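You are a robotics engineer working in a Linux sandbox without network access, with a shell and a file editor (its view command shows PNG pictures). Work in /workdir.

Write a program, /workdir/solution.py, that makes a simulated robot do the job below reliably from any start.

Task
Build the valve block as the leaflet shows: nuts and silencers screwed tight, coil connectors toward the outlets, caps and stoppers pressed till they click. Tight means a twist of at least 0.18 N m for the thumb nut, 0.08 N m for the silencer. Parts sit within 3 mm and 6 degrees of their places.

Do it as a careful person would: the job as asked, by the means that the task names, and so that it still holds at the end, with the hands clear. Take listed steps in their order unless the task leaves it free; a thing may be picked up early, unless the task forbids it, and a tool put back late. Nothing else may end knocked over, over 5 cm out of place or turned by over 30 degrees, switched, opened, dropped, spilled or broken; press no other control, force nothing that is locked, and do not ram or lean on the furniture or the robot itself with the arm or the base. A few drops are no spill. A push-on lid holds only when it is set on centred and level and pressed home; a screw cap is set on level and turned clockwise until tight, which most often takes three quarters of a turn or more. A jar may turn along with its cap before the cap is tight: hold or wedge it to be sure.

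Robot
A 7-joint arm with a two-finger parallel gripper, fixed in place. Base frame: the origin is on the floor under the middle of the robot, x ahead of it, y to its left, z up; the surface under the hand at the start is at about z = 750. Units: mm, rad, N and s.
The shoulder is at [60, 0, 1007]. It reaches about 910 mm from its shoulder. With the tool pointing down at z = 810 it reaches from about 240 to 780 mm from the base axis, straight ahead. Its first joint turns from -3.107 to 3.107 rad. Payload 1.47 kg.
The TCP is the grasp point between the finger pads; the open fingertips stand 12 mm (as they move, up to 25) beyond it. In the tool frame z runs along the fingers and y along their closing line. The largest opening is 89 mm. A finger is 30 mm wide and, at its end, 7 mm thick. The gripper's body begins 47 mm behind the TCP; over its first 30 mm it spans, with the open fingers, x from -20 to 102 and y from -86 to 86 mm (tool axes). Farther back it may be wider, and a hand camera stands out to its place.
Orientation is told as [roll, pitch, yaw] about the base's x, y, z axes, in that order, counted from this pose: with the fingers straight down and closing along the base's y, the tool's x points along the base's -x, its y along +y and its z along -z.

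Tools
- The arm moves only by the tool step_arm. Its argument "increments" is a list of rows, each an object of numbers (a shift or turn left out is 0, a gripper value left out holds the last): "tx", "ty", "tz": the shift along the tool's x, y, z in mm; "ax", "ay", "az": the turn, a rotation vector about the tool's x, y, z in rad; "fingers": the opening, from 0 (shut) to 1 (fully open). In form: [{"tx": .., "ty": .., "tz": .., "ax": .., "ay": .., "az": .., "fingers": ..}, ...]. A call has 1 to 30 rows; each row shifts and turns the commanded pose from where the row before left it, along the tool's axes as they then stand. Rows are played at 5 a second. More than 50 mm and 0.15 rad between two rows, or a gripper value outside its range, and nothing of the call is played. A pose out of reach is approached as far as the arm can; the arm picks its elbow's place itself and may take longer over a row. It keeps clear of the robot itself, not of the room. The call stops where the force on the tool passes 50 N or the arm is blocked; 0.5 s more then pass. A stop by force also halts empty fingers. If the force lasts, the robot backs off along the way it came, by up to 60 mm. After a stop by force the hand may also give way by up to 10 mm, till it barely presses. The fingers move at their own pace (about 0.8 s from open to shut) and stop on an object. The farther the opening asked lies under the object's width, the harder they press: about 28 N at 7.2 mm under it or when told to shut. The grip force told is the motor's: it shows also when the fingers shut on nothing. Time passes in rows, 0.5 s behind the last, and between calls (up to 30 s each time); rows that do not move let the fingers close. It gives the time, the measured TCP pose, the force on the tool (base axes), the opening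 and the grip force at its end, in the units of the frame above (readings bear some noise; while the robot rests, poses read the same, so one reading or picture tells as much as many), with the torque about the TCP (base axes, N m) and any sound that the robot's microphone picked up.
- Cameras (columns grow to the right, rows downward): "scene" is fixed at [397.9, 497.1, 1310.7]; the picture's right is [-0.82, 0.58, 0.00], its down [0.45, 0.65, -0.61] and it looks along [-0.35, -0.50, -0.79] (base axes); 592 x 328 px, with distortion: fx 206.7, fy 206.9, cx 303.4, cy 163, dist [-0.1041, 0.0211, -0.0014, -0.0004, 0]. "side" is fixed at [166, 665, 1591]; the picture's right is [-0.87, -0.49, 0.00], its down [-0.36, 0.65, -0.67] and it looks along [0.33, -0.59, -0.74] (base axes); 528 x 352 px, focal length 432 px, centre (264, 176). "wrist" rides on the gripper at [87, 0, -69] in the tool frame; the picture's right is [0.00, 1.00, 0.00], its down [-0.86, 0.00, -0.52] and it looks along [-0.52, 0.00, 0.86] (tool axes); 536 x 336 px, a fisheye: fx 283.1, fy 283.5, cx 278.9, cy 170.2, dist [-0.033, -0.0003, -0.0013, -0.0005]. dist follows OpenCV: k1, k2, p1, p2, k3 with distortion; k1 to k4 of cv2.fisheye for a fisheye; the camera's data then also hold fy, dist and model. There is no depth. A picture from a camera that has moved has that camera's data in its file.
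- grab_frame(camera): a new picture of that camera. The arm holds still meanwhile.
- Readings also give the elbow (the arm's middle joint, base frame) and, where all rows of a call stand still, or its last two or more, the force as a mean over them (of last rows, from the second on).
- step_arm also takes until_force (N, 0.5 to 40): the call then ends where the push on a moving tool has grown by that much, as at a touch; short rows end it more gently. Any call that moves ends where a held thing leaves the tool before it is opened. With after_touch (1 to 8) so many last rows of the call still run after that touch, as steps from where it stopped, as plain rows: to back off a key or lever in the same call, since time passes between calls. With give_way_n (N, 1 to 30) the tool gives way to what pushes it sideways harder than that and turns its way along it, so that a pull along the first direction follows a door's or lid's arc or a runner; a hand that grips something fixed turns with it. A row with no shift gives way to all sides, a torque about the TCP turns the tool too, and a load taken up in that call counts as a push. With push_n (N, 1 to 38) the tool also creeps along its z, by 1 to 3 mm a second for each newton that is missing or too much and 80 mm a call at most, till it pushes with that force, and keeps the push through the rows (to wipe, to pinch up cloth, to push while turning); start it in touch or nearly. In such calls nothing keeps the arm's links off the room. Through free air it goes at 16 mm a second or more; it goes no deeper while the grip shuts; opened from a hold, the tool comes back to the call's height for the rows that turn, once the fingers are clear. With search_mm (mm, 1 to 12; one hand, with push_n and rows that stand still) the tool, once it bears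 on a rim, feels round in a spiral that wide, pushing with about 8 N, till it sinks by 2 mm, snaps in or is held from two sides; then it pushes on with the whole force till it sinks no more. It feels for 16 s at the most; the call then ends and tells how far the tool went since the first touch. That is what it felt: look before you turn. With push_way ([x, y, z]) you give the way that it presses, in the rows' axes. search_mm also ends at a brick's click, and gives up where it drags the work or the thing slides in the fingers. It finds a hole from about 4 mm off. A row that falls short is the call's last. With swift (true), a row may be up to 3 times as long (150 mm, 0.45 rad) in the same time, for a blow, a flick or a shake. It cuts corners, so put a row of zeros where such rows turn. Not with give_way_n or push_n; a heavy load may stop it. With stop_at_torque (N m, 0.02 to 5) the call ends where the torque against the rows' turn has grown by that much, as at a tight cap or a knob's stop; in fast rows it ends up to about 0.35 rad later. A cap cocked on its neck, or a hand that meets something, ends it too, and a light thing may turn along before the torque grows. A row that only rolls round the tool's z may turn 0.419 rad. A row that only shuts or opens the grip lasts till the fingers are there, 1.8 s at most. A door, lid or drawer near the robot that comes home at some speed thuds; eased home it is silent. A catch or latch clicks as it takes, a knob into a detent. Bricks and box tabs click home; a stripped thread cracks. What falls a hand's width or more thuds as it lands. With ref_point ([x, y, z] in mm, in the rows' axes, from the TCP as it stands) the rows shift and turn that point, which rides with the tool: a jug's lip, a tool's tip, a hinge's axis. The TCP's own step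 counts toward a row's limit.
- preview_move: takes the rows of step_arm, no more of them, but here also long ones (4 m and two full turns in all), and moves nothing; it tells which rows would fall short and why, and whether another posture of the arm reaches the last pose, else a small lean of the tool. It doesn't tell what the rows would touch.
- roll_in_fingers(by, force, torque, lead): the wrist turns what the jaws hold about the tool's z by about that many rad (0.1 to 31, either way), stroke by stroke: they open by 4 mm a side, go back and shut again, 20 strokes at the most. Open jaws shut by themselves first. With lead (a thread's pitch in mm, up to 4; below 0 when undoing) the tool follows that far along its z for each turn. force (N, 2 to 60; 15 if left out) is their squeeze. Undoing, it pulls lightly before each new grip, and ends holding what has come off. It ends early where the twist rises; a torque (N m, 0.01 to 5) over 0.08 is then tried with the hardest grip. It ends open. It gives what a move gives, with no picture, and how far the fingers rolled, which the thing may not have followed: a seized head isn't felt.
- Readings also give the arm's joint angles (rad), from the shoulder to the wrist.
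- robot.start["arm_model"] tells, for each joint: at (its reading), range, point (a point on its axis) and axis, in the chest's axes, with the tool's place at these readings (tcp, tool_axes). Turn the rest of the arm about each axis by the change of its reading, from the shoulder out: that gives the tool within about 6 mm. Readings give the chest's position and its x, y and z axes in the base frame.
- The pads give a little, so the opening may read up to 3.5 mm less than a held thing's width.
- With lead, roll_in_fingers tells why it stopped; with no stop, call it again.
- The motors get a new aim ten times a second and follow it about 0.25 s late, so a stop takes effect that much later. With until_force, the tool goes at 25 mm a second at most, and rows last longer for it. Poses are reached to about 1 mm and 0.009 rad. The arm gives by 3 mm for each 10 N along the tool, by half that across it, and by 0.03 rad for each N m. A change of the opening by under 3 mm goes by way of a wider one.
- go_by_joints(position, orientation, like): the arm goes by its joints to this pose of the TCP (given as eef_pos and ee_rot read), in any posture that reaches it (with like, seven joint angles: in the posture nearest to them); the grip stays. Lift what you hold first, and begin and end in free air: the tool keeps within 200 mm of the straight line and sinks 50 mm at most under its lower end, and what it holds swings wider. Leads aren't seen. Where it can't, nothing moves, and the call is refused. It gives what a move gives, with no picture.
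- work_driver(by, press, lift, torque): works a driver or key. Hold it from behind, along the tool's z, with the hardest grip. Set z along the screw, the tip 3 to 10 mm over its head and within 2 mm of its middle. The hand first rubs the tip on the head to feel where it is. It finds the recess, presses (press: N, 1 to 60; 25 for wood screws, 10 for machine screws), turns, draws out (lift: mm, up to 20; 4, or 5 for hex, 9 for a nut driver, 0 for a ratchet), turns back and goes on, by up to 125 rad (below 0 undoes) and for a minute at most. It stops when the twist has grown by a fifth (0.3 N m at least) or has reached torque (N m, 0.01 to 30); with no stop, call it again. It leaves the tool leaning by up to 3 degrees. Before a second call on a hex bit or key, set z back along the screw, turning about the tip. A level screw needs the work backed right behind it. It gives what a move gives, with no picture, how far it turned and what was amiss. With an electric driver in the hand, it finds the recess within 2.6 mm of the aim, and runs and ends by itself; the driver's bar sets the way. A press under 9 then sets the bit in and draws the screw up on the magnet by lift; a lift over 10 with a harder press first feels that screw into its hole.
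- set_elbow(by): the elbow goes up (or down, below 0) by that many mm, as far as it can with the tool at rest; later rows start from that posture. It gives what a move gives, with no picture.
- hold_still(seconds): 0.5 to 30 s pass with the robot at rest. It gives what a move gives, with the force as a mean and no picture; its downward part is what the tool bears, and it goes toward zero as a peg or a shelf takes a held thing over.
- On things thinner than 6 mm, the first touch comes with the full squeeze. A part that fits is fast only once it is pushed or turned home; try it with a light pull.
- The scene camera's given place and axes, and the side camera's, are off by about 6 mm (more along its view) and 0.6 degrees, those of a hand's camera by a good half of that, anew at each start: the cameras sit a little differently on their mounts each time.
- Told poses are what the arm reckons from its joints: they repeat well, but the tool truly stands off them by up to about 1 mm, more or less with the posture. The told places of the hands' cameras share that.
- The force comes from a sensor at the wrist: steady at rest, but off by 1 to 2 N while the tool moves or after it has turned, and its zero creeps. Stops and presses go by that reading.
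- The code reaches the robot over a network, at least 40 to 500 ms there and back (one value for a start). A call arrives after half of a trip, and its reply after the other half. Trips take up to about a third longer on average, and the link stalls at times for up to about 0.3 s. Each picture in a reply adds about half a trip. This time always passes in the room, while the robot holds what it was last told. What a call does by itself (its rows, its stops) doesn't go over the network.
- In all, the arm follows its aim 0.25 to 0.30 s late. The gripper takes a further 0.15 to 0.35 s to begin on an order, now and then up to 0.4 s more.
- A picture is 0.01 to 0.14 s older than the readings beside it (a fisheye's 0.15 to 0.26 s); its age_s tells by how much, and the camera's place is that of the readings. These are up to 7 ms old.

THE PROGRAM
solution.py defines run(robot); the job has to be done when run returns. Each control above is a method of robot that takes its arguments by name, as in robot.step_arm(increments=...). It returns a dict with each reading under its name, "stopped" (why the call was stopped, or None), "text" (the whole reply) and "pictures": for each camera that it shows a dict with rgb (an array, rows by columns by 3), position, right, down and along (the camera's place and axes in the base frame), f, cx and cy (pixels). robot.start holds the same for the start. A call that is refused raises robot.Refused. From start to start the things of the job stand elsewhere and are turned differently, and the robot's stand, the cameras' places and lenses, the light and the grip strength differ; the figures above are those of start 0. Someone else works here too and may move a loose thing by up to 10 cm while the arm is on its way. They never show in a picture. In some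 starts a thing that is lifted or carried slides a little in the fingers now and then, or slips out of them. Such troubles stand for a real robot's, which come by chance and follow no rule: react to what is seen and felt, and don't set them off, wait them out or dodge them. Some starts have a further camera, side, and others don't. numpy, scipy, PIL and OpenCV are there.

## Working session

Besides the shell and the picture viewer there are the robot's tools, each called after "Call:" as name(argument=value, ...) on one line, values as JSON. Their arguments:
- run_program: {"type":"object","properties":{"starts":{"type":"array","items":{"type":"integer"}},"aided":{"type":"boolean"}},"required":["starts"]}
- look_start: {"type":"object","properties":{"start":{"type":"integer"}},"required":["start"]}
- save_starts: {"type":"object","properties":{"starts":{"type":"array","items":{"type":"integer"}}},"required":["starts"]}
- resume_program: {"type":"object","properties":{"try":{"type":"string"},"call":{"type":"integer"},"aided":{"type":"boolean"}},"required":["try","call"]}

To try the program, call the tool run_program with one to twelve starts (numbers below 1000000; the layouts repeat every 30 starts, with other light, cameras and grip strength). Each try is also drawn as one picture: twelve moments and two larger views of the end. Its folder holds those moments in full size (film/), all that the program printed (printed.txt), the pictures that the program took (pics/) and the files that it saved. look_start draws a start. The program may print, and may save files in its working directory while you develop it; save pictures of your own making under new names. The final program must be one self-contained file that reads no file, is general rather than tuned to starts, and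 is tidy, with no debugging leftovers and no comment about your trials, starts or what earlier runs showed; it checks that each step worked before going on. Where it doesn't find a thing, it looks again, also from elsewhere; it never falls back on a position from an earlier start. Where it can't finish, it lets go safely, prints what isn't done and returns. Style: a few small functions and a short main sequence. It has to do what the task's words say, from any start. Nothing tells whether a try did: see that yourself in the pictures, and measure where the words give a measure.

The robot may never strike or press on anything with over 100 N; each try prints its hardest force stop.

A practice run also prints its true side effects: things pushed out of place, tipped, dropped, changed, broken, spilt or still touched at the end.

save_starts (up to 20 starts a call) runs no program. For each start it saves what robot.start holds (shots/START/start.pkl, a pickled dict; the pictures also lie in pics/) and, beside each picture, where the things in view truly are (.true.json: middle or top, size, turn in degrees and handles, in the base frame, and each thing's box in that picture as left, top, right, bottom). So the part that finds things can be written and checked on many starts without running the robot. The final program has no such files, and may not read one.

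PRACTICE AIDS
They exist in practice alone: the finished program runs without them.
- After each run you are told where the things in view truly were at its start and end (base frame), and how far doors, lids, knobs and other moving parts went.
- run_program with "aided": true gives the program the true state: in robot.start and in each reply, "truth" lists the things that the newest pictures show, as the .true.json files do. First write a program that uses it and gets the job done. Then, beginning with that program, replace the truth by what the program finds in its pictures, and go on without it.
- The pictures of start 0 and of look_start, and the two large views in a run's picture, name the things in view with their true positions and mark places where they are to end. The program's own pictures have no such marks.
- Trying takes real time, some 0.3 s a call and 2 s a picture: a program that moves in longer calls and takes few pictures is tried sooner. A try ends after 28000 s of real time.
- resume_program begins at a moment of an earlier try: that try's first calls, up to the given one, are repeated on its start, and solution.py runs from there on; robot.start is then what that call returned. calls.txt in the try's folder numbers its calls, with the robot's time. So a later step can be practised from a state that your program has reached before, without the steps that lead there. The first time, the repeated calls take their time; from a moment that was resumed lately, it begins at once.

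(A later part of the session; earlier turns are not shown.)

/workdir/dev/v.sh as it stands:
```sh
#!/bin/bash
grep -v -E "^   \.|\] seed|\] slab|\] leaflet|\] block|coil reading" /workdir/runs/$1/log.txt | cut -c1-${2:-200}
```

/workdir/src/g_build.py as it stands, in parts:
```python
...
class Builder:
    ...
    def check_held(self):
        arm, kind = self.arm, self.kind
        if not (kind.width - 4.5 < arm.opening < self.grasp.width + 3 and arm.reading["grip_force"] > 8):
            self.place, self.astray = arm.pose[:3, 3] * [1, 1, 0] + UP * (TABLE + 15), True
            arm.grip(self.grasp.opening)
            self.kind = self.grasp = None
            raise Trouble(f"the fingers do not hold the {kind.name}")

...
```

Call:
run_program(starts=[130,131,136,140,151,154,156,158,162,163,165,168], aided=true)

```text
start 130: the program ran to its end; ended at 1761 s after 830 calls; force stops 0; side effects: none; picture: runs/019_start130/film.png
truly, at the start (base frame, mm): valve cartridge middle [754.0, 367.0, 784.0], turned 0.0 degrees; solenoid coil middle [438.0, -90.0, 765.0], turned 131.0 degrees; valve cartridge middle [721.0, 428.0, 784.0], turned -107.0 degrees; solenoid coil middle [522.0, -450.0, 765.0], turned 7.0 degrees; valve cartridge middle [393.0, 236.0, 784.0], turned 14.0 degrees; solenoid coil middle [668.0, -282.0, 781.0], turned 101.0 degrees; valve cartridge middle [710.0, 175.0, 784.0], turned 124.0 degrees; solenoid coil middle [509.0, -256.0, 781.0], turned -28.0 degrees; retaining plate middle [660.0, 0.0, 769.0], turned -90.0 degrees; coil cap middle [705.0, -40.0, 757.0], turned 177.0 degrees; coil cap middle [565.0, -394.0, 773.0], turned -179.0 degrees; coil cap middle [663.0, -430.0, 757.0], turned -78.0 degrees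; coil cap middle [618.0, -392.0, 773.0], turned 39.0 degrees; thumb nut middle [521.0, 211.0, 782.0], turned -37.0 degrees; silencer middle [613.0, 96.0, 768.0], turned -179.0 degrees; test port stopper middle [598.0, -63.0, 767.0], turned 151.0 degrees
truly, at the end (base frame, mm): valve cartridge middle [566.0, -81.0, 798.0], turned -64.0 degrees; solenoid coil middle [560.0, -27.0, 807.0], turned -90.0 degrees; valve cartridge middle [566.0, 81.0, 798.0], turned 178.0 degrees; solenoid coil middle [560.0, 26.0, 807.0], turned -90.0 degrees; valve cartridge middle [566.0, -27.0, 798.0], turned 55.0 degrees; solenoid coil middle [560.0, 80.0, 807.0], turned -91.0 degrees; valve cartridge middle [566.0, 26.0, 798.0], turned -5.0 degrees; solenoid coil middle [560.0, -81.0, 807.0], turned -92.0 degrees; retaining plate middle [566.0, -1.0, 789.0], turned -90.0 degrees; coil cap middle [566.0, -81.0, 830.0], turned 170.0 degrees; coil cap middle [566.0, -27.0, 830.0], turned -171.0 degrees; coil cap middle [566.0, 81.0, 830.0], turned -121.0 degrees; coil cap middle [566.0, 26.0, 830.0], turned 99.0 degrees; thumb nut middle [566.0, -124.0, 800.0], turned 153.0 degrees; silencer middle [518.0, -108.0, 795.0], turned 175.0 degrees; test port stopper middle [518.0, -27.0, 785.0], turned 116.0 degrees
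The valve block is built.

start 131: the program ran to its end; ended at 1576 s after 781 calls; force stops 0; side effects: none; picture: runs/019_start131/film.png
truly, at the start (base frame, mm): valve cartridge middle [681.0, 114.0, 784.0], turned 38.0 degrees; solenoid coil middle [757.0, -359.0, 765.0], turned -147.0 degrees; valve cartridge middle [626.0, 389.0, 784.0], turned 8.0 degrees; solenoid coil middle [427.0, -181.0, 765.0], turned -141.0 degrees; valve cartridge middle [371.0, 244.0, 784.0], turned 165.0 degrees; solenoid coil middle [454.0, -391.0, 767.0], turned -95.0 degrees; valve cartridge middle [741.0, 149.0, 784.0], turned -108.0 degrees; solenoid coil middle [459.0, -226.0, 765.0], turned -153.0 degrees; retaining plate middle [677.0, -82.0, 769.0], turned -97.0 degrees; coil cap middle [423.0, -296.0, 757.0], turned -59.0 degrees; coil cap middle [655.0, -471.0, 773.0], turned 27.0 degrees; coil cap middle [439.0, -451.0, 757.0], turned -141.0 degrees; coil cap middle [725.0, -260.0, 757.0], turned 112.0 degrees; thumb nut middle [523.0, 248.0, 782.0], turned -172.0 degrees; silencer middle [696.0, 287.0, 768.0], turned 48.0 degrees; test port stopper middle [779.0, 323.0, 767.0], turned 138.0 degrees
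truly, at the end (base frame, mm): valve cartridge middle [566.0, -131.0, 798.0], turned -46.0 degrees; solenoid coil middle [560.0, 31.0, 807.0], turned -90.0 degrees; valve cartridge middle [566.0, 31.0, 798.0], turned -52.0 degrees; solenoid coil middle [560.0, -131.0, 807.0], turned -90.0 degrees; valve cartridge middle [566.0, -23.0, 798.0], turned 45.0 degrees; solenoid coil middle [560.0, -77.0, 807.0], turned -90.0 degrees; valve cartridge middle [566.0, -77.0, 798.0], turned -169.0 degrees; solenoid coil middle [560.0, -23.0, 807.0], turned -89.0 degrees; retaining plate middle [567.0, -50.0, 789.0], turned -90.0 degrees; coil cap middle [566.0, -77.0, 830.0], turned -128.0 degrees; coil cap middle [566.0, 31.0, 830.0], turned 69.0 degrees; coil cap middle [566.0, -23.0, 830.0], turned -96.0 degrees; coil cap middle [566.0, -131.0, 830.0], turned 66.0 degrees; thumb nut middle [566.0, 74.0, 800.0], turned 53.0 degrees; silencer middle [518.0, -158.0, 795.0], turned 48.0 degrees; test port stopper middle [518.0, -23.0, 785.0], turned 59.0 degrees
The valve block is built.

start 136: the program ran to its end; ended at 3538 s after 542 calls; force stops 4, the hardest at 50 N; side effects: none; picture: runs/019_start136/film.png
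truly, at the start (base frame, mm): valve cartridge middle [719.0, 271.0, 784.0], turned 69.0 degrees; solenoid coil middle [438.0, -191.0, 765.0], turned 6.0 degrees; valve cartridge middle [765.0, 334.0, 784.0], turned 56.0 degrees; solenoid coil middle [535.0, -77.0, 781.0], turned 167.0 degrees; valve cartridge middle [698.0, 529.0, 784.0], turned -84.0 degrees; solenoid coil middle [475.0, -111.0, 781.0], turned 73.0 degrees; valve cartridge middle [366.0, 172.0, 784.0], turned -155.0 degrees; solenoid coil middle [725.0, -139.0, 765.0], turned 130.0 degrees; retaining plate middle [662.0, 130.0, 769.0], turned -91.0 degrees; coil cap middle [609.0, -39.0, 757.0], turned -180.0 degrees; coil cap middle [623.0, -307.0, 760.0], turned -4.0 degrees; coil cap middle [580.0, -336.0, 757.0], turned 0.0 degrees; coil cap middle [484.0, -340.0, 757.0], turned -50.0 degrees; thumb nut middle [517.0, 461.0, 782.0], turned 78.0 degrees; silencer middle [730.0, 450.0, 768.0], turned 169.0 degrees; test port stopper middle [727.0, 131.0, 767.0], turned -125.0 degrees
truly, at the end (base frame, mm): valve cartridge middle [566.0, 73.0, 798.0], turned -20.0 degrees; solenoid coil middle [438.0, -191.0, 765.0], turned 6.0 degrees; valve cartridge middle [566.0, 127.0, 798.0], turned 52.0 degrees; solenoid coil middle [535.0, -77.0, 781.0], turned 167.0 degrees; valve cartridge middle [566.0, 181.0, 798.0], turned -119.0 degrees; solenoid coil middle [475.0, -111.0, 781.0], turned 73.0 degrees; valve cartridge middle [566.0, 19.0, 798.0], turned 78.0 degrees; solenoid coil middle [725.0, -139.0, 765.0], turned 130.0 degrees; retaining plate middle [566.0, 100.0, 789.0], turned -90.0 degrees; coil cap middle [609.0, -39.0, 757.0], turned -180.0 degrees; coil cap middle [623.0,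 -307.0, 760.0], turned -4.0 degrees; coil cap middle [580.0, -336.0, 757.0], turned 0.0 degrees; coil cap middle [484.0, -340.0, 757.0], turned -50.0 degrees; thumb nut middle [517.0, 461.0, 782.0], turned 78.0 degrees; silencer middle [730.0, 450.0, 768.0], turned 169.0 degrees; test port stopper middle [727.0, 131.0, 767.0], turned -125.0 degrees
Not done, because a thumb nut does not sit fast in its place. Left to fit: thumb nut, thumb nut, silencer, silencer, stopper, stopper, blue coil, black coil, blue coil, black coil, cap, cap, cap, cap.

start 140: the program ran to its end; ended at 1622 s after 945 calls; force stops 0; side effects: none; picture: runs/019_start140/film.png
truly, at the start (base frame, mm): valve cartridge middle [345.0, 113.0, 784.0], turned 155.0 degrees; solenoid coil middle [721.0, -284.0, 765.0], turned 48.0 degrees; valve cartridge middle [594.0, 420.0, 784.0], turned -78.0 degrees; solenoid coil middle [572.0, -224.0, 767.0], turned 46.0 degrees; valve cartridge middle [727.0, 68.0, 784.0], turned -178.0 degrees; solenoid coil middle [558.0, -501.0, 765.0], turned 119.0 degrees; valve cartridge middle [763.0, 175.0, 760.0], turned 119.0 degrees; solenoid coil middle [543.0, -433.0, 781.0], turned 68.0 degrees; retaining plate middle [651.0, -50.0, 769.0], turned -89.0 degrees; coil cap middle [674.0, -473.0, 760.0], turned 12.0 degrees; coil cap middle [438.0, -40.0, 757.0], turned 136.0 degrees; coil cap middle [428.0, -435.0, 757.0], turned -72.0 degrees; coil cap middle [747.0, -420.0, 757.0], turned -26.0 degrees; thumb nut middle [561.0, 328.0, 782.0], turned -110.0 degrees; silencer middle [427.0, 107.0, 768.0], turned 21.0 degrees; test port stopper middle [679.0, 135.0, 777.0], turned 52.0 degrees
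truly, at the end (base frame, mm): valve cartridge middle [566.0, -77.0, 798.0], turned 125.0 degrees; solenoid coil middle [560.0, -77.0, 807.0], turned -90.0 degrees; solenoid coil middle [560.0, -131.0, 807.0], turned -90.0 degrees; valve cartridge middle [566.0, -131.0, 798.0], turned 108.0 degrees; solenoid coil middle [561.0, 31.0, 807.0], turned -90.0 degrees; valve cartridge middle [566.0, -23.0, 798.0], turned -151.0 degrees; solenoid coil middle [560.0, -23.0, 807.0], turned -90.0 degrees; retaining plate middle [567.0, -50.0, 789.0], turned -90.0 degrees; coil cap middle [567.0, 31.0, 830.0], turned 35.0 degrees; coil cap middle [566.0, -131.0, 830.0], turned 129.0 degrees; coil cap middle [566.0, -77.0, 830.0], turned -34.0 degrees; coil cap middle [566.0, -23.0, 830.0], turned -7.0 degrees; thumb nut middle [566.0, 74.0, 800.0], turned 72.0 degrees; silencer middle [518.0, -158.0, 795.0], turned 119.0 degrees; test port stopper middle [518.0, -77.0, 785.0], turned 36.0 degrees; thumb nut middle [566.0, -174.0, 800.0], turned -63.0 degrees
The valve block is built.

start 151: the program ran to its end; ended at 1427 s after 807 calls; force stops 0; side effects: none; picture: runs/019_start151/film.png
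truly, at the start (base frame, mm): valve cartridge middle [713.0, 239.0, 784.0], turned 47.0 degrees; solenoid coil middle [585.0, -163.0, 778.0], turned -72.0 degrees; valve cartridge middle [551.0, 469.0, 784.0], turned -35.0 degrees; solenoid coil middle [722.0, -283.0, 765.0], turned -44.0 degrees; valve cartridge middle [628.0, 497.0, 784.0], turned -125.0 degrees; solenoid coil middle [489.0, -449.0, 765.0], turned 127.0 degrees; valve cartridge middle [431.0, 230.0, 784.0], turned -131.0 degrees; solenoid coil middle [584.0, -436.0, 765.0], turned -107.0 degrees; retaining plate middle [660.0, 0.0, 769.0], turned -90.0 degrees; coil cap middle [459.0, -281.0, 757.0], turned 59.0 degrees; coil cap middle [550.0, -279.0, 773.0], turned -112.0 degrees; coil cap middle [605.0, -32.0, 757.0], turned -162.0 degrees; coil cap middle [427.0, -207.0, 757.0], turned -80.0 degrees; thumb nut middle [536.0, 312.0, 782.0], turned 7.0 degrees; silencer middle [730.0, 114.0, 768.0], turned -140.0 degrees; test port stopper middle [429.0, 147.0, 767.0], turned 95.0 degrees
truly, at the end (base frame, mm): valve cartridge middle [566.0, -27.0, 798.0], turned 2.0 degrees; solenoid coil middle [560.0, -27.0, 807.0], turned -90.0 degrees; valve cartridge middle [566.0, 27.0, 798.0], turned -103.0 degrees; solenoid coil middle [560.0, 27.0, 807.0], turned -90.0 degrees; valve cartridge middle [566.0, 81.0, 798.0], turned 142.0 degrees; solenoid coil middle [561.0, 81.0, 807.0], turned -90.0 degrees; valve cartridge middle [566.0, -81.0, 798.0], turned 79.0 degrees; solenoid coil middle [560.0, -81.0, 807.0], turned -90.0 degrees; retaining plate middle [566.0, 0.0, 789.0], turned -90.0 degrees; coil cap middle [566.0, 81.0, 830.0], turned 66.0 degrees; coil cap middle [566.0, 27.0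, 830.0], turned -82.0 degrees; coil cap middle [566.0, -81.0, 830.0], turned -169.0 degrees; coil cap middle [566.0, -27.0, 830.0], turned -102.0 degrees; thumb nut middle [566.0, -124.0, 800.0], turned 26.0 degrees; silencer middle [518.0, 108.0, 795.0], turned -99.0 degrees; test port stopper middle [518.0, -27.0, 785.0], turned 126.0 degrees
The valve block is built.

start 154: the program ran to its end; ended at 1360 s after 706 calls; force stops 0; side effects: none; picture: runs/019_start154/film.png
truly, at the start (base frame, mm): valve cartridge middle [757.0, 125.0, 784.0], turned 86.0 degrees; solenoid coil middle [450.0, -244.0, 765.0], turned 40.0 degrees; valve cartridge middle [736.0, 179.0, 784.0], turned -65.0 degrees; solenoid coil middle [610.0, -366.0, 767.0], turned 144.0 degrees; valve cartridge middle [671.0, 284.0, 784.0], turned 37.0 degrees; solenoid coil middle [618.0, -634.0, 765.0], turned -130.0 degrees; valve cartridge middle [439.0, -32.0, 784.0], turned 86.0 degrees; solenoid coil middle [444.0, -320.0, 765.0], turned 19.0 degrees; retaining plate middle [664.0, -208.0, 769.0], turned -94.0 degrees; coil cap middle [681.0, -380.0, 757.0], turned -93.0 degrees; coil cap middle [555.0, -521.0, 773.0], turned 144.0 degrees; coil cap middle [491.0, -572.0, 773.0], turned -156.0 degrees; coil cap middle [654.0, -435.0, 773.0], turned 30.0 degrees; thumb nut middle [559.0, 200.0, 782.0], turned -7.0 degrees; silencer middle [627.0, -29.0, 768.0], turned 110.0 degrees; test port stopper middle [713.0, -9.0, 767.0], turned 117.0 degrees
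truly, at the end (base frame, mm): valve cartridge middle [566.0, -227.0, 798.0], turned -4.0 degrees; solenoid coil middle [560.0, -227.0, 807.0], turned -90.0 degrees; valve cartridge middle [566.0, -173.0, 798.0], turned -148.0 degrees; solenoid coil middle [561.0, -173.0, 807.0], turned -90.0 degrees; valve cartridge middle [566.0, -119.0, 798.0], turned -27.0 degrees; solenoid coil middle [560.0, -119.0, 807.0], turned -90.0 degrees; valve cartridge middle [566.0, -281.0, 798.0], turned -49.0 degrees; solenoid coil middle [560.0, -281.0, 807.0], turned -90.0 degrees; retaining plate middle [567.0, -201.0, 789.0], turned -90.0 degrees; coil cap middle [566.0, -281.0, 830.0], turned -178.0 degrees; coil cap middle [566.0, -173.0, 830.0], turned -156.0 degrees; coil cap middle [566.0, -119.0, 830.0], turned -37.0 degrees; coil cap middle [566.0, -227.0, 830.0], turned -10.0 degrees; thumb nut middle [566.0, -76.0, 800.0], turned 166.0 degrees; silencer middle [518.0, -308.0, 795.0], turned 134.0 degrees; test port stopper middle [518.0, -173.0, 785.0], turned 49.0 degrees
The valve block is built.

start 156: the program ran to its end; ended at 1362 s after 731 calls; force stops 0; side effects: none; picture: runs/019_start156/film.png
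truly, at the start (base frame, mm): valve cartridge middle [592.0, 464.0, 789.0], turned 149.0 degrees; solenoid coil middle [686.0, -229.0, 781.0], turned 121.0 degrees; valve cartridge middle [739.0, 275.0, 784.0], turned -62.0 degrees; solenoid coil middle [705.0, -147.0, 781.0], turned 84.0 degrees; valve cartridge middle [701.0, 225.0, 784.0], turned 142.0 degrees; solenoid coil middle [485.0, -367.0, 765.0], turned -142.0 degrees; valve cartridge middle [754.0, 348.0, 784.0], turned -147.0 degrees; solenoid coil middle [544.0, -186.0, 781.0], turned -61.0 degrees; retaining plate middle [733.0, 47.0, 769.0], turned -93.0 degrees; coil cap middle [769.0, -285.0, 757.0], turned 159.0 degrees; coil cap middle [477.0, -116.0, 757.0], turned 148.0 degrees; coil cap middle [632.0, -274.0, 773.0], turned -113.0 degrees; coil cap middle [560.0, -400.0, 757.0], turned 169.0 degrees; thumb nut middle [572.0, 261.0, 782.0], turned -73.0 degrees; silencer middle [653.0, 166.0, 768.0], turned 146.0 degrees; test port stopper middle [472.0, 367.0, 767.0], turned 35.0 degrees
truly, at the end (base frame, mm): valve cartridge middle [616.0, 131.0, 798.0], turned 111.0 degrees; solenoid coil middle [610.0, 22.0, 807.0], turned -91.0 degrees; valve cartridge middle [616.0, 23.0, 798.0], turned -156.0 degrees; solenoid coil middle [611.0, -31.0, 807.0], turned -90.0 degrees; valve cartridge middle [616.0, -31.0, 798.0], turned 37.0 degrees; solenoid coil middle [610.0, 131.0, 807.0], turned -90.0 degrees; valve cartridge middle [616.0, 77.0, 798.0], turned -144.0 degrees; solenoid coil middle [610.0, 77.0, 807.0], turned -90.0 degrees; retaining plate middle [617.0, 49.0, 789.0], turned -90.0 degrees; coil cap middle [616.0, 77.0, 830.0], turned -167.0 degrees; coil cap middle [616.0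, -31.0, 830.0], turned 66.0 degrees; coil cap middle [616.0, 23.0, 830.0], turned -90.0 degrees; coil cap middle [616.0, 131.0, 830.0], turned -168.0 degrees; thumb nut middle [616.0, -74.0, 800.0], turned 152.0 degrees; silencer middle [568.0, 158.0, 795.0], turned -146.0 degrees; test port stopper middle [568.0, 77.0, 785.0], turned 27.0 degrees
The valve block is built.

start 158: the program ran to its end; ended at 1492 s after 714 calls; force stops 0; side effects: none; picture: runs/019_start158/film.png
truly, at the start (base frame, mm): valve cartridge middle [357.0, 39.0, 784.0], turned 132.0 degrees; solenoid coil middle [551.0, -370.0, 781.0], turned -163.0 degrees; valve cartridge middle [413.0, 367.0, 784.0], turned -120.0 degrees; solenoid coil middle [447.0, -166.0, 765.0], turned 88.0 degrees; valve cartridge middle [763.0, 436.0, 784.0], turned -105.0 degrees; solenoid coil middle [734.0, -310.0, 765.0], turned -157.0 degrees; valve cartridge middle [415.0, 200.0, 784.0], turned -65.0 degrees; solenoid coil middle [623.0, -458.0, 765.0], turned -38.0 degrees; retaining plate middle [675.0, -1.0, 769.0], turned -89.0 degrees; coil cap middle [608.0, 101.0, 757.0], turned 62.0 degrees; coil cap middle [611.0, -321.0, 773.0], turned -54.0 degrees; coil cap middle [423.0, -222.0, 757.0], turned 139.0 degrees; coil cap middle [712.0, -221.0, 757.0], turned 160.0 degrees; thumb nut middle [629.0, 350.0, 782.0], turned -77.0 degrees; silencer middle [736.0, 129.0, 768.0], turned -167.0 degrees; test port stopper middle [444.0, 312.0, 767.0], turned 14.0 degrees
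truly, at the end (base frame, mm): valve cartridge middle [566.0, -81.0, 798.0], turned 10.0 degrees; solenoid coil middle [560.0, 81.0, 807.0], turned -90.0 degrees; valve cartridge middle [566.0, 27.0, 798.0], turned -165.0 degrees; solenoid coil middle [560.0, -81.0, 807.0], turned -90.0 degrees; valve cartridge middle [567.0, 81.0, 798.0], turned -124.0 degrees; solenoid coil middle [560.0, -27.0, 807.0], turned -90.0 degrees; valve cartridge middle [566.0, -27.0, 798.0], turned -28.0 degrees; solenoid coil middle [560.0, 27.0, 807.0], turned -90.0 degrees; retaining plate middle [566.0, 0.0, 789.0], turned -90.0 degrees; coil cap middle [566.0, -81.0, 830.0], turned 54.0 degrees; coil cap middle [567.0, 81.0, 830.0], turned -16.0 degrees; coil cap middle [566.0, -27.0, 830.0], turned 117.0 degrees; coil cap middle [566.0, 27.0, 830.0], turned -177.0 degrees; thumb nut middle [566.0, 124.0, 800.0], turned 115.0 degrees; silencer middle [518.0, -108.0, 795.0], turned -120.0 degrees; test port stopper middle [518.0, -27.0, 785.0], turned 29.0 degrees
The valve block is built.

start 162: the program ran to its end; ended at 1730 s after 939 calls; force stops 0; side effects: none; picture: runs/019_start162/film.png
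truly, at the start (base frame, mm): valve cartridge middle [454.0, 56.0, 784.0], turned -91.0 degrees; solenoid coil middle [555.0, -285.0, 781.0], turned -146.0 degrees; valve cartridge middle [762.0, 136.0, 784.0], turned -180.0 degrees; solenoid coil middle [668.0, -500.0, 765.0], turned 24.0 degrees; valve cartridge middle [428.0, 349.0, 784.0], turned 24.0 degrees; solenoid coil middle [734.0, -225.0, 767.0], turned 26.0 degrees; valve cartridge middle [836.0, 194.0, 784.0], turned 103.0 degrees; solenoid coil middle [558.0, -357.0, 781.0], turned 39.0 degrees; retaining plate middle [710.0, -50.0, 769.0], turned -90.0 degrees; coil cap middle [784.0, -204.0, 757.0], turned 169.0 degrees; coil cap middle [521.0, -189.0, 757.0], turned -160.0 degrees; coil cap middle [632.0, -205.0, 757.0], turned 70.0 degrees; thumb nut middle [572.0, 285.0, 782.0], turned -90.0 degrees; silencer middle [661.0, 45.0, 759.0], turned 89.0 degrees; test port stopper middle [750.0, 264.0, 767.0], turned -39.0 degrees; thumb nut middle [649.0, 287.0, 782.0], turned -118.0 degrees
truly, at the end (base frame, mm): valve cartridge middle [616.0, -131.0, 798.0], turned 134.0 degrees; solenoid coil middle [611.0, 31.0, 807.0], turned -90.0 degrees; valve cartridge middle [616.0, -77.0, 798.0], turned 135.0 degrees; solenoid coil middle [611.0, -23.0, 807.0], turned -90.0 degrees; valve cartridge middle [616.0, 31.0, 798.0], turned -10.0 degrees; solenoid coil middle [610.0, -77.0, 807.0], turned -90.0 degrees; valve cartridge middle [616.0, -23.0, 798.0], turned 77.0 degrees; solenoid coil middle [610.0, -131.0, 807.0], turned -90.0 degrees; retaining plate middle [616.0, -49.0, 789.0], turned 90.0 degrees; coil cap middle [616.0, -77.0, 830.0], turned 134.0 degrees; coil cap middle [616.0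, 31.0, 830.0], turned -157.0 degrees; coil cap middle [616.0, -23.0, 830.0], turned -138.0 degrees; coil cap middle [616.0, -131.0, 830.0], turned 130.0 degrees; thumb nut middle [616.0, -174.0, 800.0], turned -57.0 degrees; silencer middle [568.0, -158.0, 795.0], turned -53.0 degrees; test port stopper middle [568.0, -23.0, 785.0], turned -6.0 degrees
The valve block is built.

start 163: the program ran to its end; ended at 1683 s after 933 calls; force stops 0; side effects: none; picture: runs/019_start163/film.png
truly, at the start (base frame, mm): valve cartridge middle [700.0, 522.0, 784.0], turned -158.0 degrees; solenoid coil middle [425.0, -36.0, 765.0], turned 133.0 degrees; valve cartridge middle [478.0, 559.0, 784.0], turned -48.0 degrees; solenoid coil middle [750.0, -220.0, 765.0], turned 156.0 degrees; valve cartridge middle [704.0, 178.0, 784.0], turned -96.0 degrees; solenoid coil middle [481.0, -269.0, 765.0], turned 116.0 degrees; valve cartridge middle [831.0, 338.0, 784.0], turned 90.0 degrees; solenoid coil middle [445.0, -163.0, 765.0], turned 69.0 degrees; retaining plate middle [644.0, 77.0, 769.0], turned -89.0 degrees; coil cap middle [740.0, -352.0, 757.0], turned 148.0 degrees; coil cap middle [485.0, 58.0, 757.0], turned -155.0 degrees; coil cap middle [724.0, -122.0, 757.0], turned -119.0 degrees; coil cap middle [581.0, -318.0, 773.0], turned 176.0 degrees; thumb nut middle [525.0, 437.0, 782.0], turned 42.0 degrees; silencer middle [699.0, 462.0, 768.0], turned 58.0 degrees; test port stopper middle [410.0, 297.0, 767.0], turned -50.0 degrees
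truly, at the end (base frame, mm): valve cartridge middle [566.0, 77.0, 798.0], turned -68.0 degrees; solenoid coil middle [560.0, 23.0, 807.0], turned -90.0 degrees; valve cartridge middle [566.0, 131.0, 798.0], turned -169.0 degrees; solenoid coil middle [561.0, 77.0, 807.0], turned -90.0 degrees; valve cartridge middle [566.0, -31.0, 798.0], turned 126.0 degrees; solenoid coil middle [560.0, 130.0, 807.0], turned -90.0 degrees; valve cartridge middle [566.0, 23.0, 798.0], turned 80.0 degrees; solenoid coil middle [560.0, -31.0, 807.0], turned -90.0 degrees; retaining plate middle [566.0, 49.0, 789.0], turned -90.0 degrees; coil cap middle [566.0, 131.0, 830.0], turned 16.0 degrees; coil cap middle [566.0, -31.0, 830.0], turned 152.0 degrees; coil cap middle [566.0, 23.0, 830.0], turned -161.0 degrees; coil cap middle [566.0, 77.0, 830.0], turned -146.0 degrees; thumb nut middle [566.0, 174.0, 800.0], turned -126.0 degrees; silencer middle [518.0, 158.0, 795.0], turned 25.0 degrees; test port stopper middle [518.0, 23.0, 785.0], turned 17.0 degrees
The valve block is built.

start 165: the program ran to its end; ended at 164 s after 107 calls; force stops 0; side effects: none; picture: runs/019_start165/film.png
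truly, at the start (base frame, mm): valve cartridge middle [832.0, 357.0, 784.0], turned -66.0 degrees; solenoid coil middle [702.0, -247.0, 781.0], turned -41.0 degrees; valve cartridge middle [737.0, 346.0, 784.0], turned -73.0 degrees; solenoid coil middle [617.0, -204.0, 781.0], turned 86.0 degrees; valve cartridge middle [393.0, 347.0, 784.0], turned 171.0 degrees; solenoid coil middle [448.0, -185.0, 765.0], turned -70.0 degrees; valve cartridge middle [764.0, 274.0, 784.0], turned 86.0 degrees; solenoid coil middle [516.0, -235.0, 767.0], turned 90.0 degrees; retaining plate middle [674.0, -20.0, 769.0], turned -80.0 degrees; coil cap middle [420.0, 48.0, 757.0], turned 56.0 degrees; coil cap middle [570.0, -464.0, 757.0], turned -158.0 degrees; coil cap middle [619.0, -390.0, 773.0], turned 154.0 degrees; coil cap middle [661.0, -399.0, 773.0], turned -108.0 degrees; thumb nut middle [612.0, 235.0, 782.0], turned 128.0 degrees; silencer middle [709.0, 192.0, 768.0], turned -50.0 degrees; test port stopper middle [468.0, 147.0, 767.0], turned -52.0 degrees
truly, at the end (base frame, mm): valve cartridge middle [832.0, 357.0, 784.0], turned -66.0 degrees; solenoid coil middle [702.0, -247.0, 781.0], turned -41.0 degrees; valve cartridge middle [737.0, 346.0, 784.0], turned -73.0 degrees; solenoid coil middle [617.0, -204.0, 781.0], turned 86.0 degrees; valve cartridge middle [393.0, 347.0, 784.0], turned 171.0 degrees; solenoid coil middle [448.0, -185.0, 765.0], turned -70.0 degrees; valve cartridge middle [764.0, 274.0, 784.0], turned 86.0 degrees; solenoid coil middle [516.0, -235.0, 767.0], turned 90.0 degrees; retaining plate middle [674.0, -20.0, 769.0], turned -80.0 degrees; coil cap middle [420.0, 48.0, 757.0], turned 56.0 degrees; coil cap middle [570.0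, -464.0, 757.0], turned -158.0 degrees; coil cap middle [619.0, -390.0, 773.0], turned 154.0 degrees; coil cap middle [661.0, -399.0, 773.0], turned -108.0 degrees; thumb nut middle [612.0, 235.0, 782.0], turned 128.0 degrees; silencer middle [709.0, 192.0, 768.0], turned -50.0 degrees; test port stopper middle [468.0, 147.0, 767.0], turned -52.0 degrees
Not done, because the leaflet was not found. Left to fit: everything.

start 168: the program ran to its end; ended at 1717 s after 938 calls; force stops 0; side effects: none; picture: runs/019_start168/film.png
truly, at the start (base frame, mm): valve cartridge middle [360.0, 373.0, 784.0], turned -171.0 degrees; solenoid coil middle [605.0, -445.0, 765.0], turned 153.0 degrees; valve cartridge middle [703.0, 224.0, 784.0], turned 133.0 degrees; solenoid coil middle [607.0, -236.0, 781.0], turned 156.0 degrees; valve cartridge middle [455.0, 154.0, 760.0], turned -81.0 degrees; solenoid coil middle [606.0, -153.0, 765.0], turned -132.0 degrees; valve cartridge middle [627.0, 159.0, 760.0], turned -82.0 degrees; solenoid coil middle [447.0, -200.0, 765.0], turned -170.0 degrees; retaining plate middle [660.0, -5.0, 769.0], turned -89.0 degrees; coil cap middle [422.0, -106.0, 757.0], turned -38.0 degrees; coil cap middle [433.0, -312.0, 757.0], turned -38.0 degrees; coil cap middle [666.0, -193.0, 773.0], turned 106.0 degrees; coil cap middle [639.0, -334.0, 773.0], turned -114.0 degrees; thumb nut middle [522.0, 246.0, 782.0], turned -76.0 degrees; silencer middle [698.0, 373.0, 768.0], turned -131.0 degrees; test port stopper middle [682.0, 176.0, 758.0], turned 64.0 degrees
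truly, at the end (base frame, mm): valve cartridge middle [566.0, 81.0, 798.0], turned 144.0 degrees; solenoid coil middle [560.0, -27.0, 807.0], turned -90.0 degrees; valve cartridge middle [566.0, 27.0, 798.0], turned 103.0 degrees; solenoid coil middle [560.0, -81.0, 807.0], turned -90.0 degrees; valve cartridge middle [566.0, -27.0, 798.0], turned -128.0 degrees; solenoid coil middle [561.0, 81.0, 807.0], turned -90.0 degrees; valve cartridge middle [566.0, -81.0, 798.0], turned 1.0 degrees; solenoid coil middle [560.0, 27.0, 807.0], turned -90.0 degrees; retaining plate middle [567.0, 0.0, 789.0], turned -90.0 degrees; coil cap middle [566.0, -27.0, 830.0], turned -46.0 degrees; coil cap middle [566.0, 27.0, 830.0], turned 0.0 degrees; coil cap middle [566.0, -81.0, 830.0], turned 46.0 degrees; coil cap middle [566.0, 81.0, 830.0], turned -50.0 degrees; thumb nut middle [566.0, -124.0, 800.0], turned 116.0 degrees; silencer middle [518.0, 108.0, 795.0], turned -77.0 degrees; test port stopper middle [518.0, -27.0, 785.0], turned 59.0 degrees
The valve block is built.
```

```bash
cd /workdir; for r in runs/019_*; do echo "${r:14}: $(grep -c straighten $r/log.txt) str, $(grep -c preview $r/log.txt) pv; $(grep TROUBLE $r/log.txt | sed 's/TROUBLE //; s/the fingers do not hold the/slip/' | head -14 | tr '\n' ';')"; done | cut -c1-420; grep -E "block|slab|leaflet" runs/019_start165/log.txt; dev/v.sh 019_start136 170 | awk '/thumb nut/{f=1} f' | head -40
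```

```text
130: 2 str, 0 pv; [91] slip cartridge;[109] redo False False;[1343] slip blue coil;
131: 5 str, 0 pv; [958] slip blue coil;
136: 10 str, 0 pv; [664] redo False True;[928] redo False True;[1226] redo False True;[1523] redo False True;[1793] redo False True;[2048] redo False True;[2185] redo False True;[2485] redo False True;[2785] redo False True;[2989] redo False True;[3268] redo False True;
140: 7 str, 0 pv; [968] slip blue coil;[1085] slip blue coil;[1097] redo False False;[1246] slip blue coil;[1259] redo False False;
151: 4 str, 0 pv; [254] slip thumb nut;[624] slip silencer;[644] redo False False;[1005] slip blue coil;
154: 2 str, 0 pv; [892] the fingers met something on their way to a blue coil;[1206] a cap is no longer where it was;
156: 4 str, 0 pv; 
158: 5 str, 0 pv; 
162: 4 str, 0 pv; [294] slip plate;[310] redo False True;[802] slip silencer;[815] redo False False;[861] slip silencer;[877] redo False False;
163: 10 str, 1 pv; [134] slip cartridge;[260] slip cartridge;[297] slip cartridge;[311] redo False False;[1269] a blue coil was moved;
165: 2 str, 0 pv; 
168: 5 str, 0 pv; [1170] the fingers met something on their way to a black coil;[1204] a black coil was moved;[1326] the fingers met something on their way to a black coil;[1369] a black coil was moved;
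[51] block [545.47  -0.93 782.  ] -0.003 0.881
[51] slab [581.22 298.96 774.  ] -0.003 0.88
[51] slab [ 625.14 -303.19  766.  ] -0.144 0.82
[51] leaflet [ 684.54 -195.42  770.25] [-0.45 -1.13  0.46] 0.19
[108] block [545.37  -0.77 782.  ] -0.002 0.913
[108] slab [580.89 299.22 774.  ] -0.002 0.91
[108] slab [ 625.45 -303.06  766.  ] -0.143 0.79
[108] leaflet [ 680.51 -188.74  779.24] [-0.36 -1.05  0.34] 0.2
[160] block [545.37  -0.85 782.  ] -0.002 0.905
[160] slab [580.78 298.99 774.  ] -0.002 0.92
[160] slab [ 625.36 -302.97  766.  ] -0.142 0.8
[160] leaflet [ 703.42 -195.91  749.81] [-0.33 -1.14  0.34] 0.15
[60] parts {'cartridge': 4, 'thumb nut': 2, 'silencer': 2, 'stopper': 2, 'blue coil': 2, 'black coil': 2, 'cap': 4}
[66] refit cartridge [365.33 172.33 784.  ] moved [ 1.3  -0.53  0.  ] st 0 q 0.489 TRUE cartridge [366.0, 172.0, 784.0] y-155.0 t0
[66] grasp cartridge cost 7.136 w 12.0 24.0 direct True lean -0.0 stretch 280.664 wind -1.973
[66] straighten [-0.8 -0.2  1.4  2.4  0.   0.8 -1.6]
[75] stayed 464.984 1139.565 TRUE cartridge [366.0, 172.0, 784.0] y-155.0 t0
[79] gripped 12.0 off [-0.03 -0.13  0.12]
[86] hold cartridge true off [0.77 0.94 1.2 ] tilt 1
[89] first touch [ 1.09 -0.08 14.8 ]
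[107] searched [-1.33 -0.34 -2.1 ] 
[115] SITS? cartridge [-0.52 -0.88 -1.67] turn 0 q 0.465 TRUE cartridge [566.0, 19.0, 798.0] y78.0 t0
[122] refit cartridge [718.06 269.82 784.  ] moved [ 0.46 -0.87  0.  ] st 0 q 0.465 TRUE cartridge [719.0, 271.0, 784.0] y69.0 t0
[122] grasp cartridge cost 18.244 w 12.0 24.0 direct True lean 0.0 stretch 637.864 wind -1.444
[125] stayed 442.115 1143.138 TRUE cartridge [719.0, 271.0, 784.0] y69.0 t0
[129] gripped 12.0 off [0.04 0.08 0.22]
[134] hold cartridge true off [ 0.35  1.28 -1.7 ] tilt 1
[137] first touch [ 0.33 -0.59 16.2 ]
[155] searched [ 0.24 -0.46 -0.4 ] 
[163] SITS? cartridge [-0.33 -0.91 -1.4 ] turn 0 q 0.458 TRUE cartridge [566.0, 73.0, 798.0] y-20.0 t0
[170] refit cartridge [763.6  332.55 784.  ] moved [ 0.52 -0.41  0.  ] st 0 q 0.399 TRUE cartridge [765.0, 334.0, 784.0] y56.0 t0
[170] grasp cartridge cost 63.853 w 12.0 24.0 direct False lean 20.0 stretch 618.96 wind -0.092
[174] stayed 517.444 934.68 TRUE cartridge [765.0, 334.0, 784.0] y56.0 t0
[180] gripped 12.0 off [-0.02  0.59  0.14]
[181] rest [390.  346.9 784. ] lean 20.0 drop 0.0 stretch 334.112 wind -0.68
[185] hold cartridge true off [  0.38   0.19 -29.74] tilt 3
[186] set down [ 3.46  2.03 29.4 ]
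[194] refit cartridge [392.97 346.05 784.  ] moved [ 2.97 -0.85  0.  ] st 0 q 0.427 TRUE cartridge [394.0, 347.0, 784.0] y112.0 t0
[194] grasp cartridge cost 7.159 w 12.0 24.0 direct True lean -0.0 stretch 408.368 wind -0.504
[196] stayed 423.563 1141.863 TRUE cartridge [394.0, 347.0, 784.0] y112.0 t0
[201] gripped 12.0 off [ 0.23  0.15 -0.08]
[205] hold cartridge true off [1.81 0.4  0.7 ] tilt 0
[209] first touch [-0.04 -0.32 -0.6 ]
[217] SITS? cartridge [-0.06 -0.5  -1.54] turn 0 q 0.455 TRUE cartridge [566.0, 127.0, 798.0] y52.0 t0
[224] refit cartridge [696.9  527.72 784.  ] moved [ 0.34 -0.39  0.  ] st 0 q 0.511 TRUE cartridge [698.0, 529.0, 784.0] y-84.0 t0
[224] grasp cartridge cost 69.344 w 12.0 24.0 direct False lean 40.0 stretch 610.355 wind -0.28
[226] stayed 473.802 813.245 TRUE cartridge [698.0, 529.0, 784.0] y-84.0 t0
[231] gripped 12.0 off [ 0.31 -0.25  0.33]
[233] rest [390.  360.9 784. ] lean 40.0 drop 0.0 stretch 339.642 wind -1.265
[237] hold cartridge true off [ 0.69 -0.01 -5.59] tilt 1
[239] set down [ 0.38 -0.55  5.4 ]
[242] straighten [-0.9  1.   1.5  2.4 -0.7  0.4 -0.8]
```

```bash
cd /workdir; awk '/^\[/{t=substr($1,2)+0} t>=180 && t<=186' runs/019_start136/log.txt | cut -c1-220; echo; awk '/^\[/{t=substr($1,2)+0} t>=355 && t<=720' runs/019_start136/log.txt | grep -v "picture" | cut -c1-260
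```

```text
[180] gripped 12.0 off [-0.02  0.59  0.14]
   . [760.2, 330.9, 860.1] [0.003, 0.348, -2.616] F [0.0, -0.2, -0.9] Tz 0.02 w 11.5 28.0 J [ 0.4  1.   0.1  1.  -0.1  0.8 -0.1]  
[181] rest [390.  346.9 784. ] lean 20.0 drop 0.0 stretch 334.112 wind -0.68
   . [392.7, 345.3, 832.7] [0.012, 0.361, -1.763] F [-0.3, -1.4, 16.2] Tz 0.02 w 12.0 27.9 J [ 0.2  0.1  0.6  2.4  0.4  0.3 -1. ]  
   . picture 29
[185] hold cartridge true off [  0.38   0.19 -29.74] tilt 3
   . [392.8, 345.6, 832.4] [0.012, 0.361, -1.761] F [-0.2, -0.2, 0.2] Tz 0.0 w 12.0 28.2 J [ 0.2  0.1  0.6  2.4  0.4  0.3 -1. ] stopped in row 3: the force on the tool changed by 
[186] set down [ 3.46  2.03 29.4 ]
   . [392.8, 345.6, 832.3] [0.012, 0.363, -1.761] F [-0.1, -0.1, -0.2] Tz 0.0 w 20.8 0.1 J [ 0.2  0.1  0.6  2.4  0.4  0.3 -1. ]  
   . [392.2, 345.3, 896.8] [0.014, 0.363, -1.763] F [0.5, 0.0, -0.5] Tz 0.03 w 20.8 0.0 J [ 0.2 -0.   0.6  2.4  0.5  0.5 -1. ]  
   . [386.4, 297.0, 863.1] [0.0, 0.401, -1.606] F [0.0, 0.1, -0.1] Tz 0.0 w 20.8 0.0 J [ 0.2 -0.1  0.5  2.5  0.7  0.5 -1.5]  
   . picture 30
   . [312.9, 348.6, 878.4] [-0.004, -0.152, -1.607] F [0.2, 0.3, -0.3] Tz -0.01 w 20.8 0.0 J [ 0.3  0.1  0.7  2.2 -0.2  1.  -0.4]  
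   . picture 31

[361] refit thumb nut [394.32 374.63 758.  ] moved [ 4.32 18.72 -5.7 ] st 0 q 0.317 TRUE none
[361] grasp thumb nut cost 14.622 w 27.4 39.4 direct True lean -0.0 stretch 426.548 wind 1.889
   . [394.1, 375.2, 804.5] [0.0, -0.003, 2.094] F [-0.1, 0.1, 0.0] Tz 0.01 w 39.5 0.0 J [ 0.3  0.4  0.5  2.1 -0.3  0.7  2.1]  
[364] stayed 271.523 992.642 TRUE none
   . [394.1, 375.2, 778.8] [0.0, -0.003, 2.094] F [0.1, -0.1, -0.2] Tz 0.0 w 39.5 0.1 J [ 0.3  0.5  0.5  2.1 -0.3  0.7  2.1]  
   . [394.1, 375.2, 779.0] [0.0, -0.003, 2.094] F [0.0, -0.1, 0.3] Tz 0.01 w 28.0 27.8 J [ 0.3  0.5  0.5  2.1 -0.3  0.7  2.1]  
[367] gripped 28.0 off [-0.22  0.57 -0.27]
   . [394.2, 374.7, 804.0] [0.0, -0.003, 2.094] F [0.3, 0.3, -0.4] Tz 0.0 w 28.0 27.9 J [ 0.3  0.4  0.5  2.1 -0.3  0.7  2.1]  
   . [563.8, -23.3, 842.5] [0.002, 0.0, -3.14] F [0.3, 0.1, -0.4] Tz 0.0 w 28.0 27.9 J [-0.3  0.3  0.3  2.1 -0.1  0.8  0. ]  
[372] hold thumb nut true off [  1.59  42.34 -23.5 ] tilt 0
   . [564.7, -23.6, 839.7] [0.002, 0.002, -3.14] F [0.1, 0.1, -0.4] Tz 0.0 w 28.0 28.6 J [-0.3  0.3  0.3  2.1 -0.1  0.8  0. ]  
   . [564.9, -24.2, 820.8] [0.002, 0.002, -3.14] F [0.8, 0.3, 0.5] Tz 0.0 w 28.0 28.0 J [-0.4  0.3  0.3  2.1 -0.2  0.7  0.1] stopped in row 9: the force on the tool changed by 
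[376] first touch [ 1.   -0.14 -0.2 ]
   . [563.7, -23.9, 824.7] [-0.011, -0.005, 0.344] F [-0.1, -0.6, 1.4] Tz -0.01 w 41.5 0.1 J [ 0.3  0.3 -0.3  2.1  0.1  0.7  2.6]  {'fingers rolled': 18.5, 'strokes': 7}
[440] rolled 18.5  None
   . [563.2, -25.8, 826.9] [-0.012, -0.023, -0.37] F [-0.2, -0.6, 1.8] Tz -0.02 w 26.8 0.0 J [ 0.9  0.5 -1.   2.1  0.6  0.8  3.1]  {'fingers rolled': 16.406, 'strokes': 6}
[512] rolled 16.406  None
   . [564.4, -25.5, 827.0] [-0.021, -0.03, -0.199] F [0.0, -0.8, 1.6] Tz -0.03 w 26.0 0.0 J [ 0.6  0.4 -0.7  2.1  0.3  0.7  3.1]  {'fingers rolled': 12.392, 'strokes': 5}
[577] rolled 12.392  None
   . [562.5, -25.6, 828.1] [-0.016, -0.024, -0.213] F [-0.2, -0.7, 1.7] Tz -0.03 w 26.5 0.1 J [ 0.7  0.4 -0.8  2.1  0.4  0.8  3.1]  {'fingers rolled': 12.566, 'strokes': 5}
[638] rolled 12.566  None
   . [562.5, -25.5, 828.1] [-0.016, -0.024, -0.213] F [0.1, -0.8, 1.6] Tz -0.03 w 36.5 0.2 J [ 0.7  0.4 -0.8  2.1  0.4  0.8  3.1]  
   . [562.0, -26.1, 860.9] [-0.015, -0.026, -0.213] F [-0.2, -0.6, 1.6] Tz -0.04 w 36.5 0.0 J [ 0.8  0.4 -0.9  2.1  0.3  0.8  3.1]  
[641] straighten [ 0.8  0.4 -0.9  2.1  0.3  0.8  3.1]
   . [519.2, -18.7, 1026.6] [-0.002, 0.0, 0.651] F [0.1, -0.3, 0.9] Tz -0.03 w 36.5 0.0 J [ 1.2 -0.2 -1.1  1.9 -0.2  1.3  2.6]  
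   . [518.3, 37.6, 1026.8] [0.0, -0.001, -1.016] F [-0.2, -0.3, 0.7] Tz -0.03 w 36.5 0.1 J [ 0.2 -0.1 -0.1  1.9 -0.   1.3 -2. ]  
   . [627.3, 14.0, 894.0] [-0.003, -0.148, -1.016] F [-0.1, -0.1, 0.9] Tz -0.02 w 36.5 0.1 J [ 0.1  0.3 -0.   1.8 -0.2  0.9 -2. ]  
   . [641.2, -68.6, 880.0] [0.002, 0.4, -1.494] F [0.3, -0.1, 0.6] Tz -0.01 w 36.5 0.1 J [-0.3  0.6  0.   1.5  0.4  1.2 -2.1]  
[655] SITS? thumb nut [-0.72 -1.35 -5.72] turn 0 q 0.374 TRUE none
   . [513.1, -75.8, 893.7] [0.003, -0.15, 2.368] F [0.4, -0.3, 0.2] Tz -0.03 w 36.5 0.0 J [ 0.1  0.2 -0.3  2.1  0.1  1.1  0.5]  
   . [492.1, -10.9, 894.5] [0.002, -0.15, 1.403] F [0.3, -0.6, 0.7] Tz -0.02 w 36.5 0.2 J [ 0.2 -0.  -0.3  2.3  0.2  0.9  1.5]  
[664] SITS? thumb nut [-0.48 -1.48 -4.86] turn 0 q 0.359 TRUE none
[664] TROUBLE redo False True
[664] grasp thumb nut cost 23.493 w 27.4 39.4 direct True lean 0.0 stretch 432.608 wind 1.651
   . [564.3, -25.6, 841.1] [0.0, 0.0, 1.441] F [0.2, -0.2, 0.4] Tz -0.03 w 39.5 0.0 J [ 0.3  0.3 -0.3  2.1  0.1  0.8  1.6]  
[667] stayed 374.943 992.078 TRUE none
   . [564.4, -25.6, 817.7] [0.0, 0.0, 1.441] F [0.0, -0.1, -0.1] Tz 0.0 w 39.5 0.0 J [ 0.2  0.3 -0.3  2.1  0.2  0.7  1.5]  
   . [564.4, -25.5, 817.9] [0.0, 0.0, 1.441] F [-0.1, -0.1, 0.1] Tz 0.0 w 28.0 27.9 J [ 0.2  0.3 -0.3  2.1  0.2  0.7  1.5]  
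[670] gripped 28.0 off [ 0.33  0.07 -0.01]
   . [564.4, -25.5, 817.9] [0.0, 0.0, 1.441] F [0.0, 0.0, 0.2] Tz 0.0 w 28.0 27.9 J [ 0.2  0.3 -0.3  2.1  0.2  0.7  1.5]  
   . [564.7, -25.6, 817.9] [0.0, 0.0, 1.441] F [-0.2, 0.1, 0.2] Tz 0.0 w 28.0 28.1 J [ 0.2  0.3 -0.3  2.1  0.2  0.7  1.5] stopped in row 3: the force on the tool changed by 
   . [563.6, -26.5, 822.1] [0.0, -0.01, -0.328] F [-0.2, -0.5, 1.4] Tz 0.0 w 41.5 0.1 J [ 0.8  0.5 -0.9  2.1  0.5  0.8  3.1]  {'fingers rolled': 17.453, 'strokes': 7}
```

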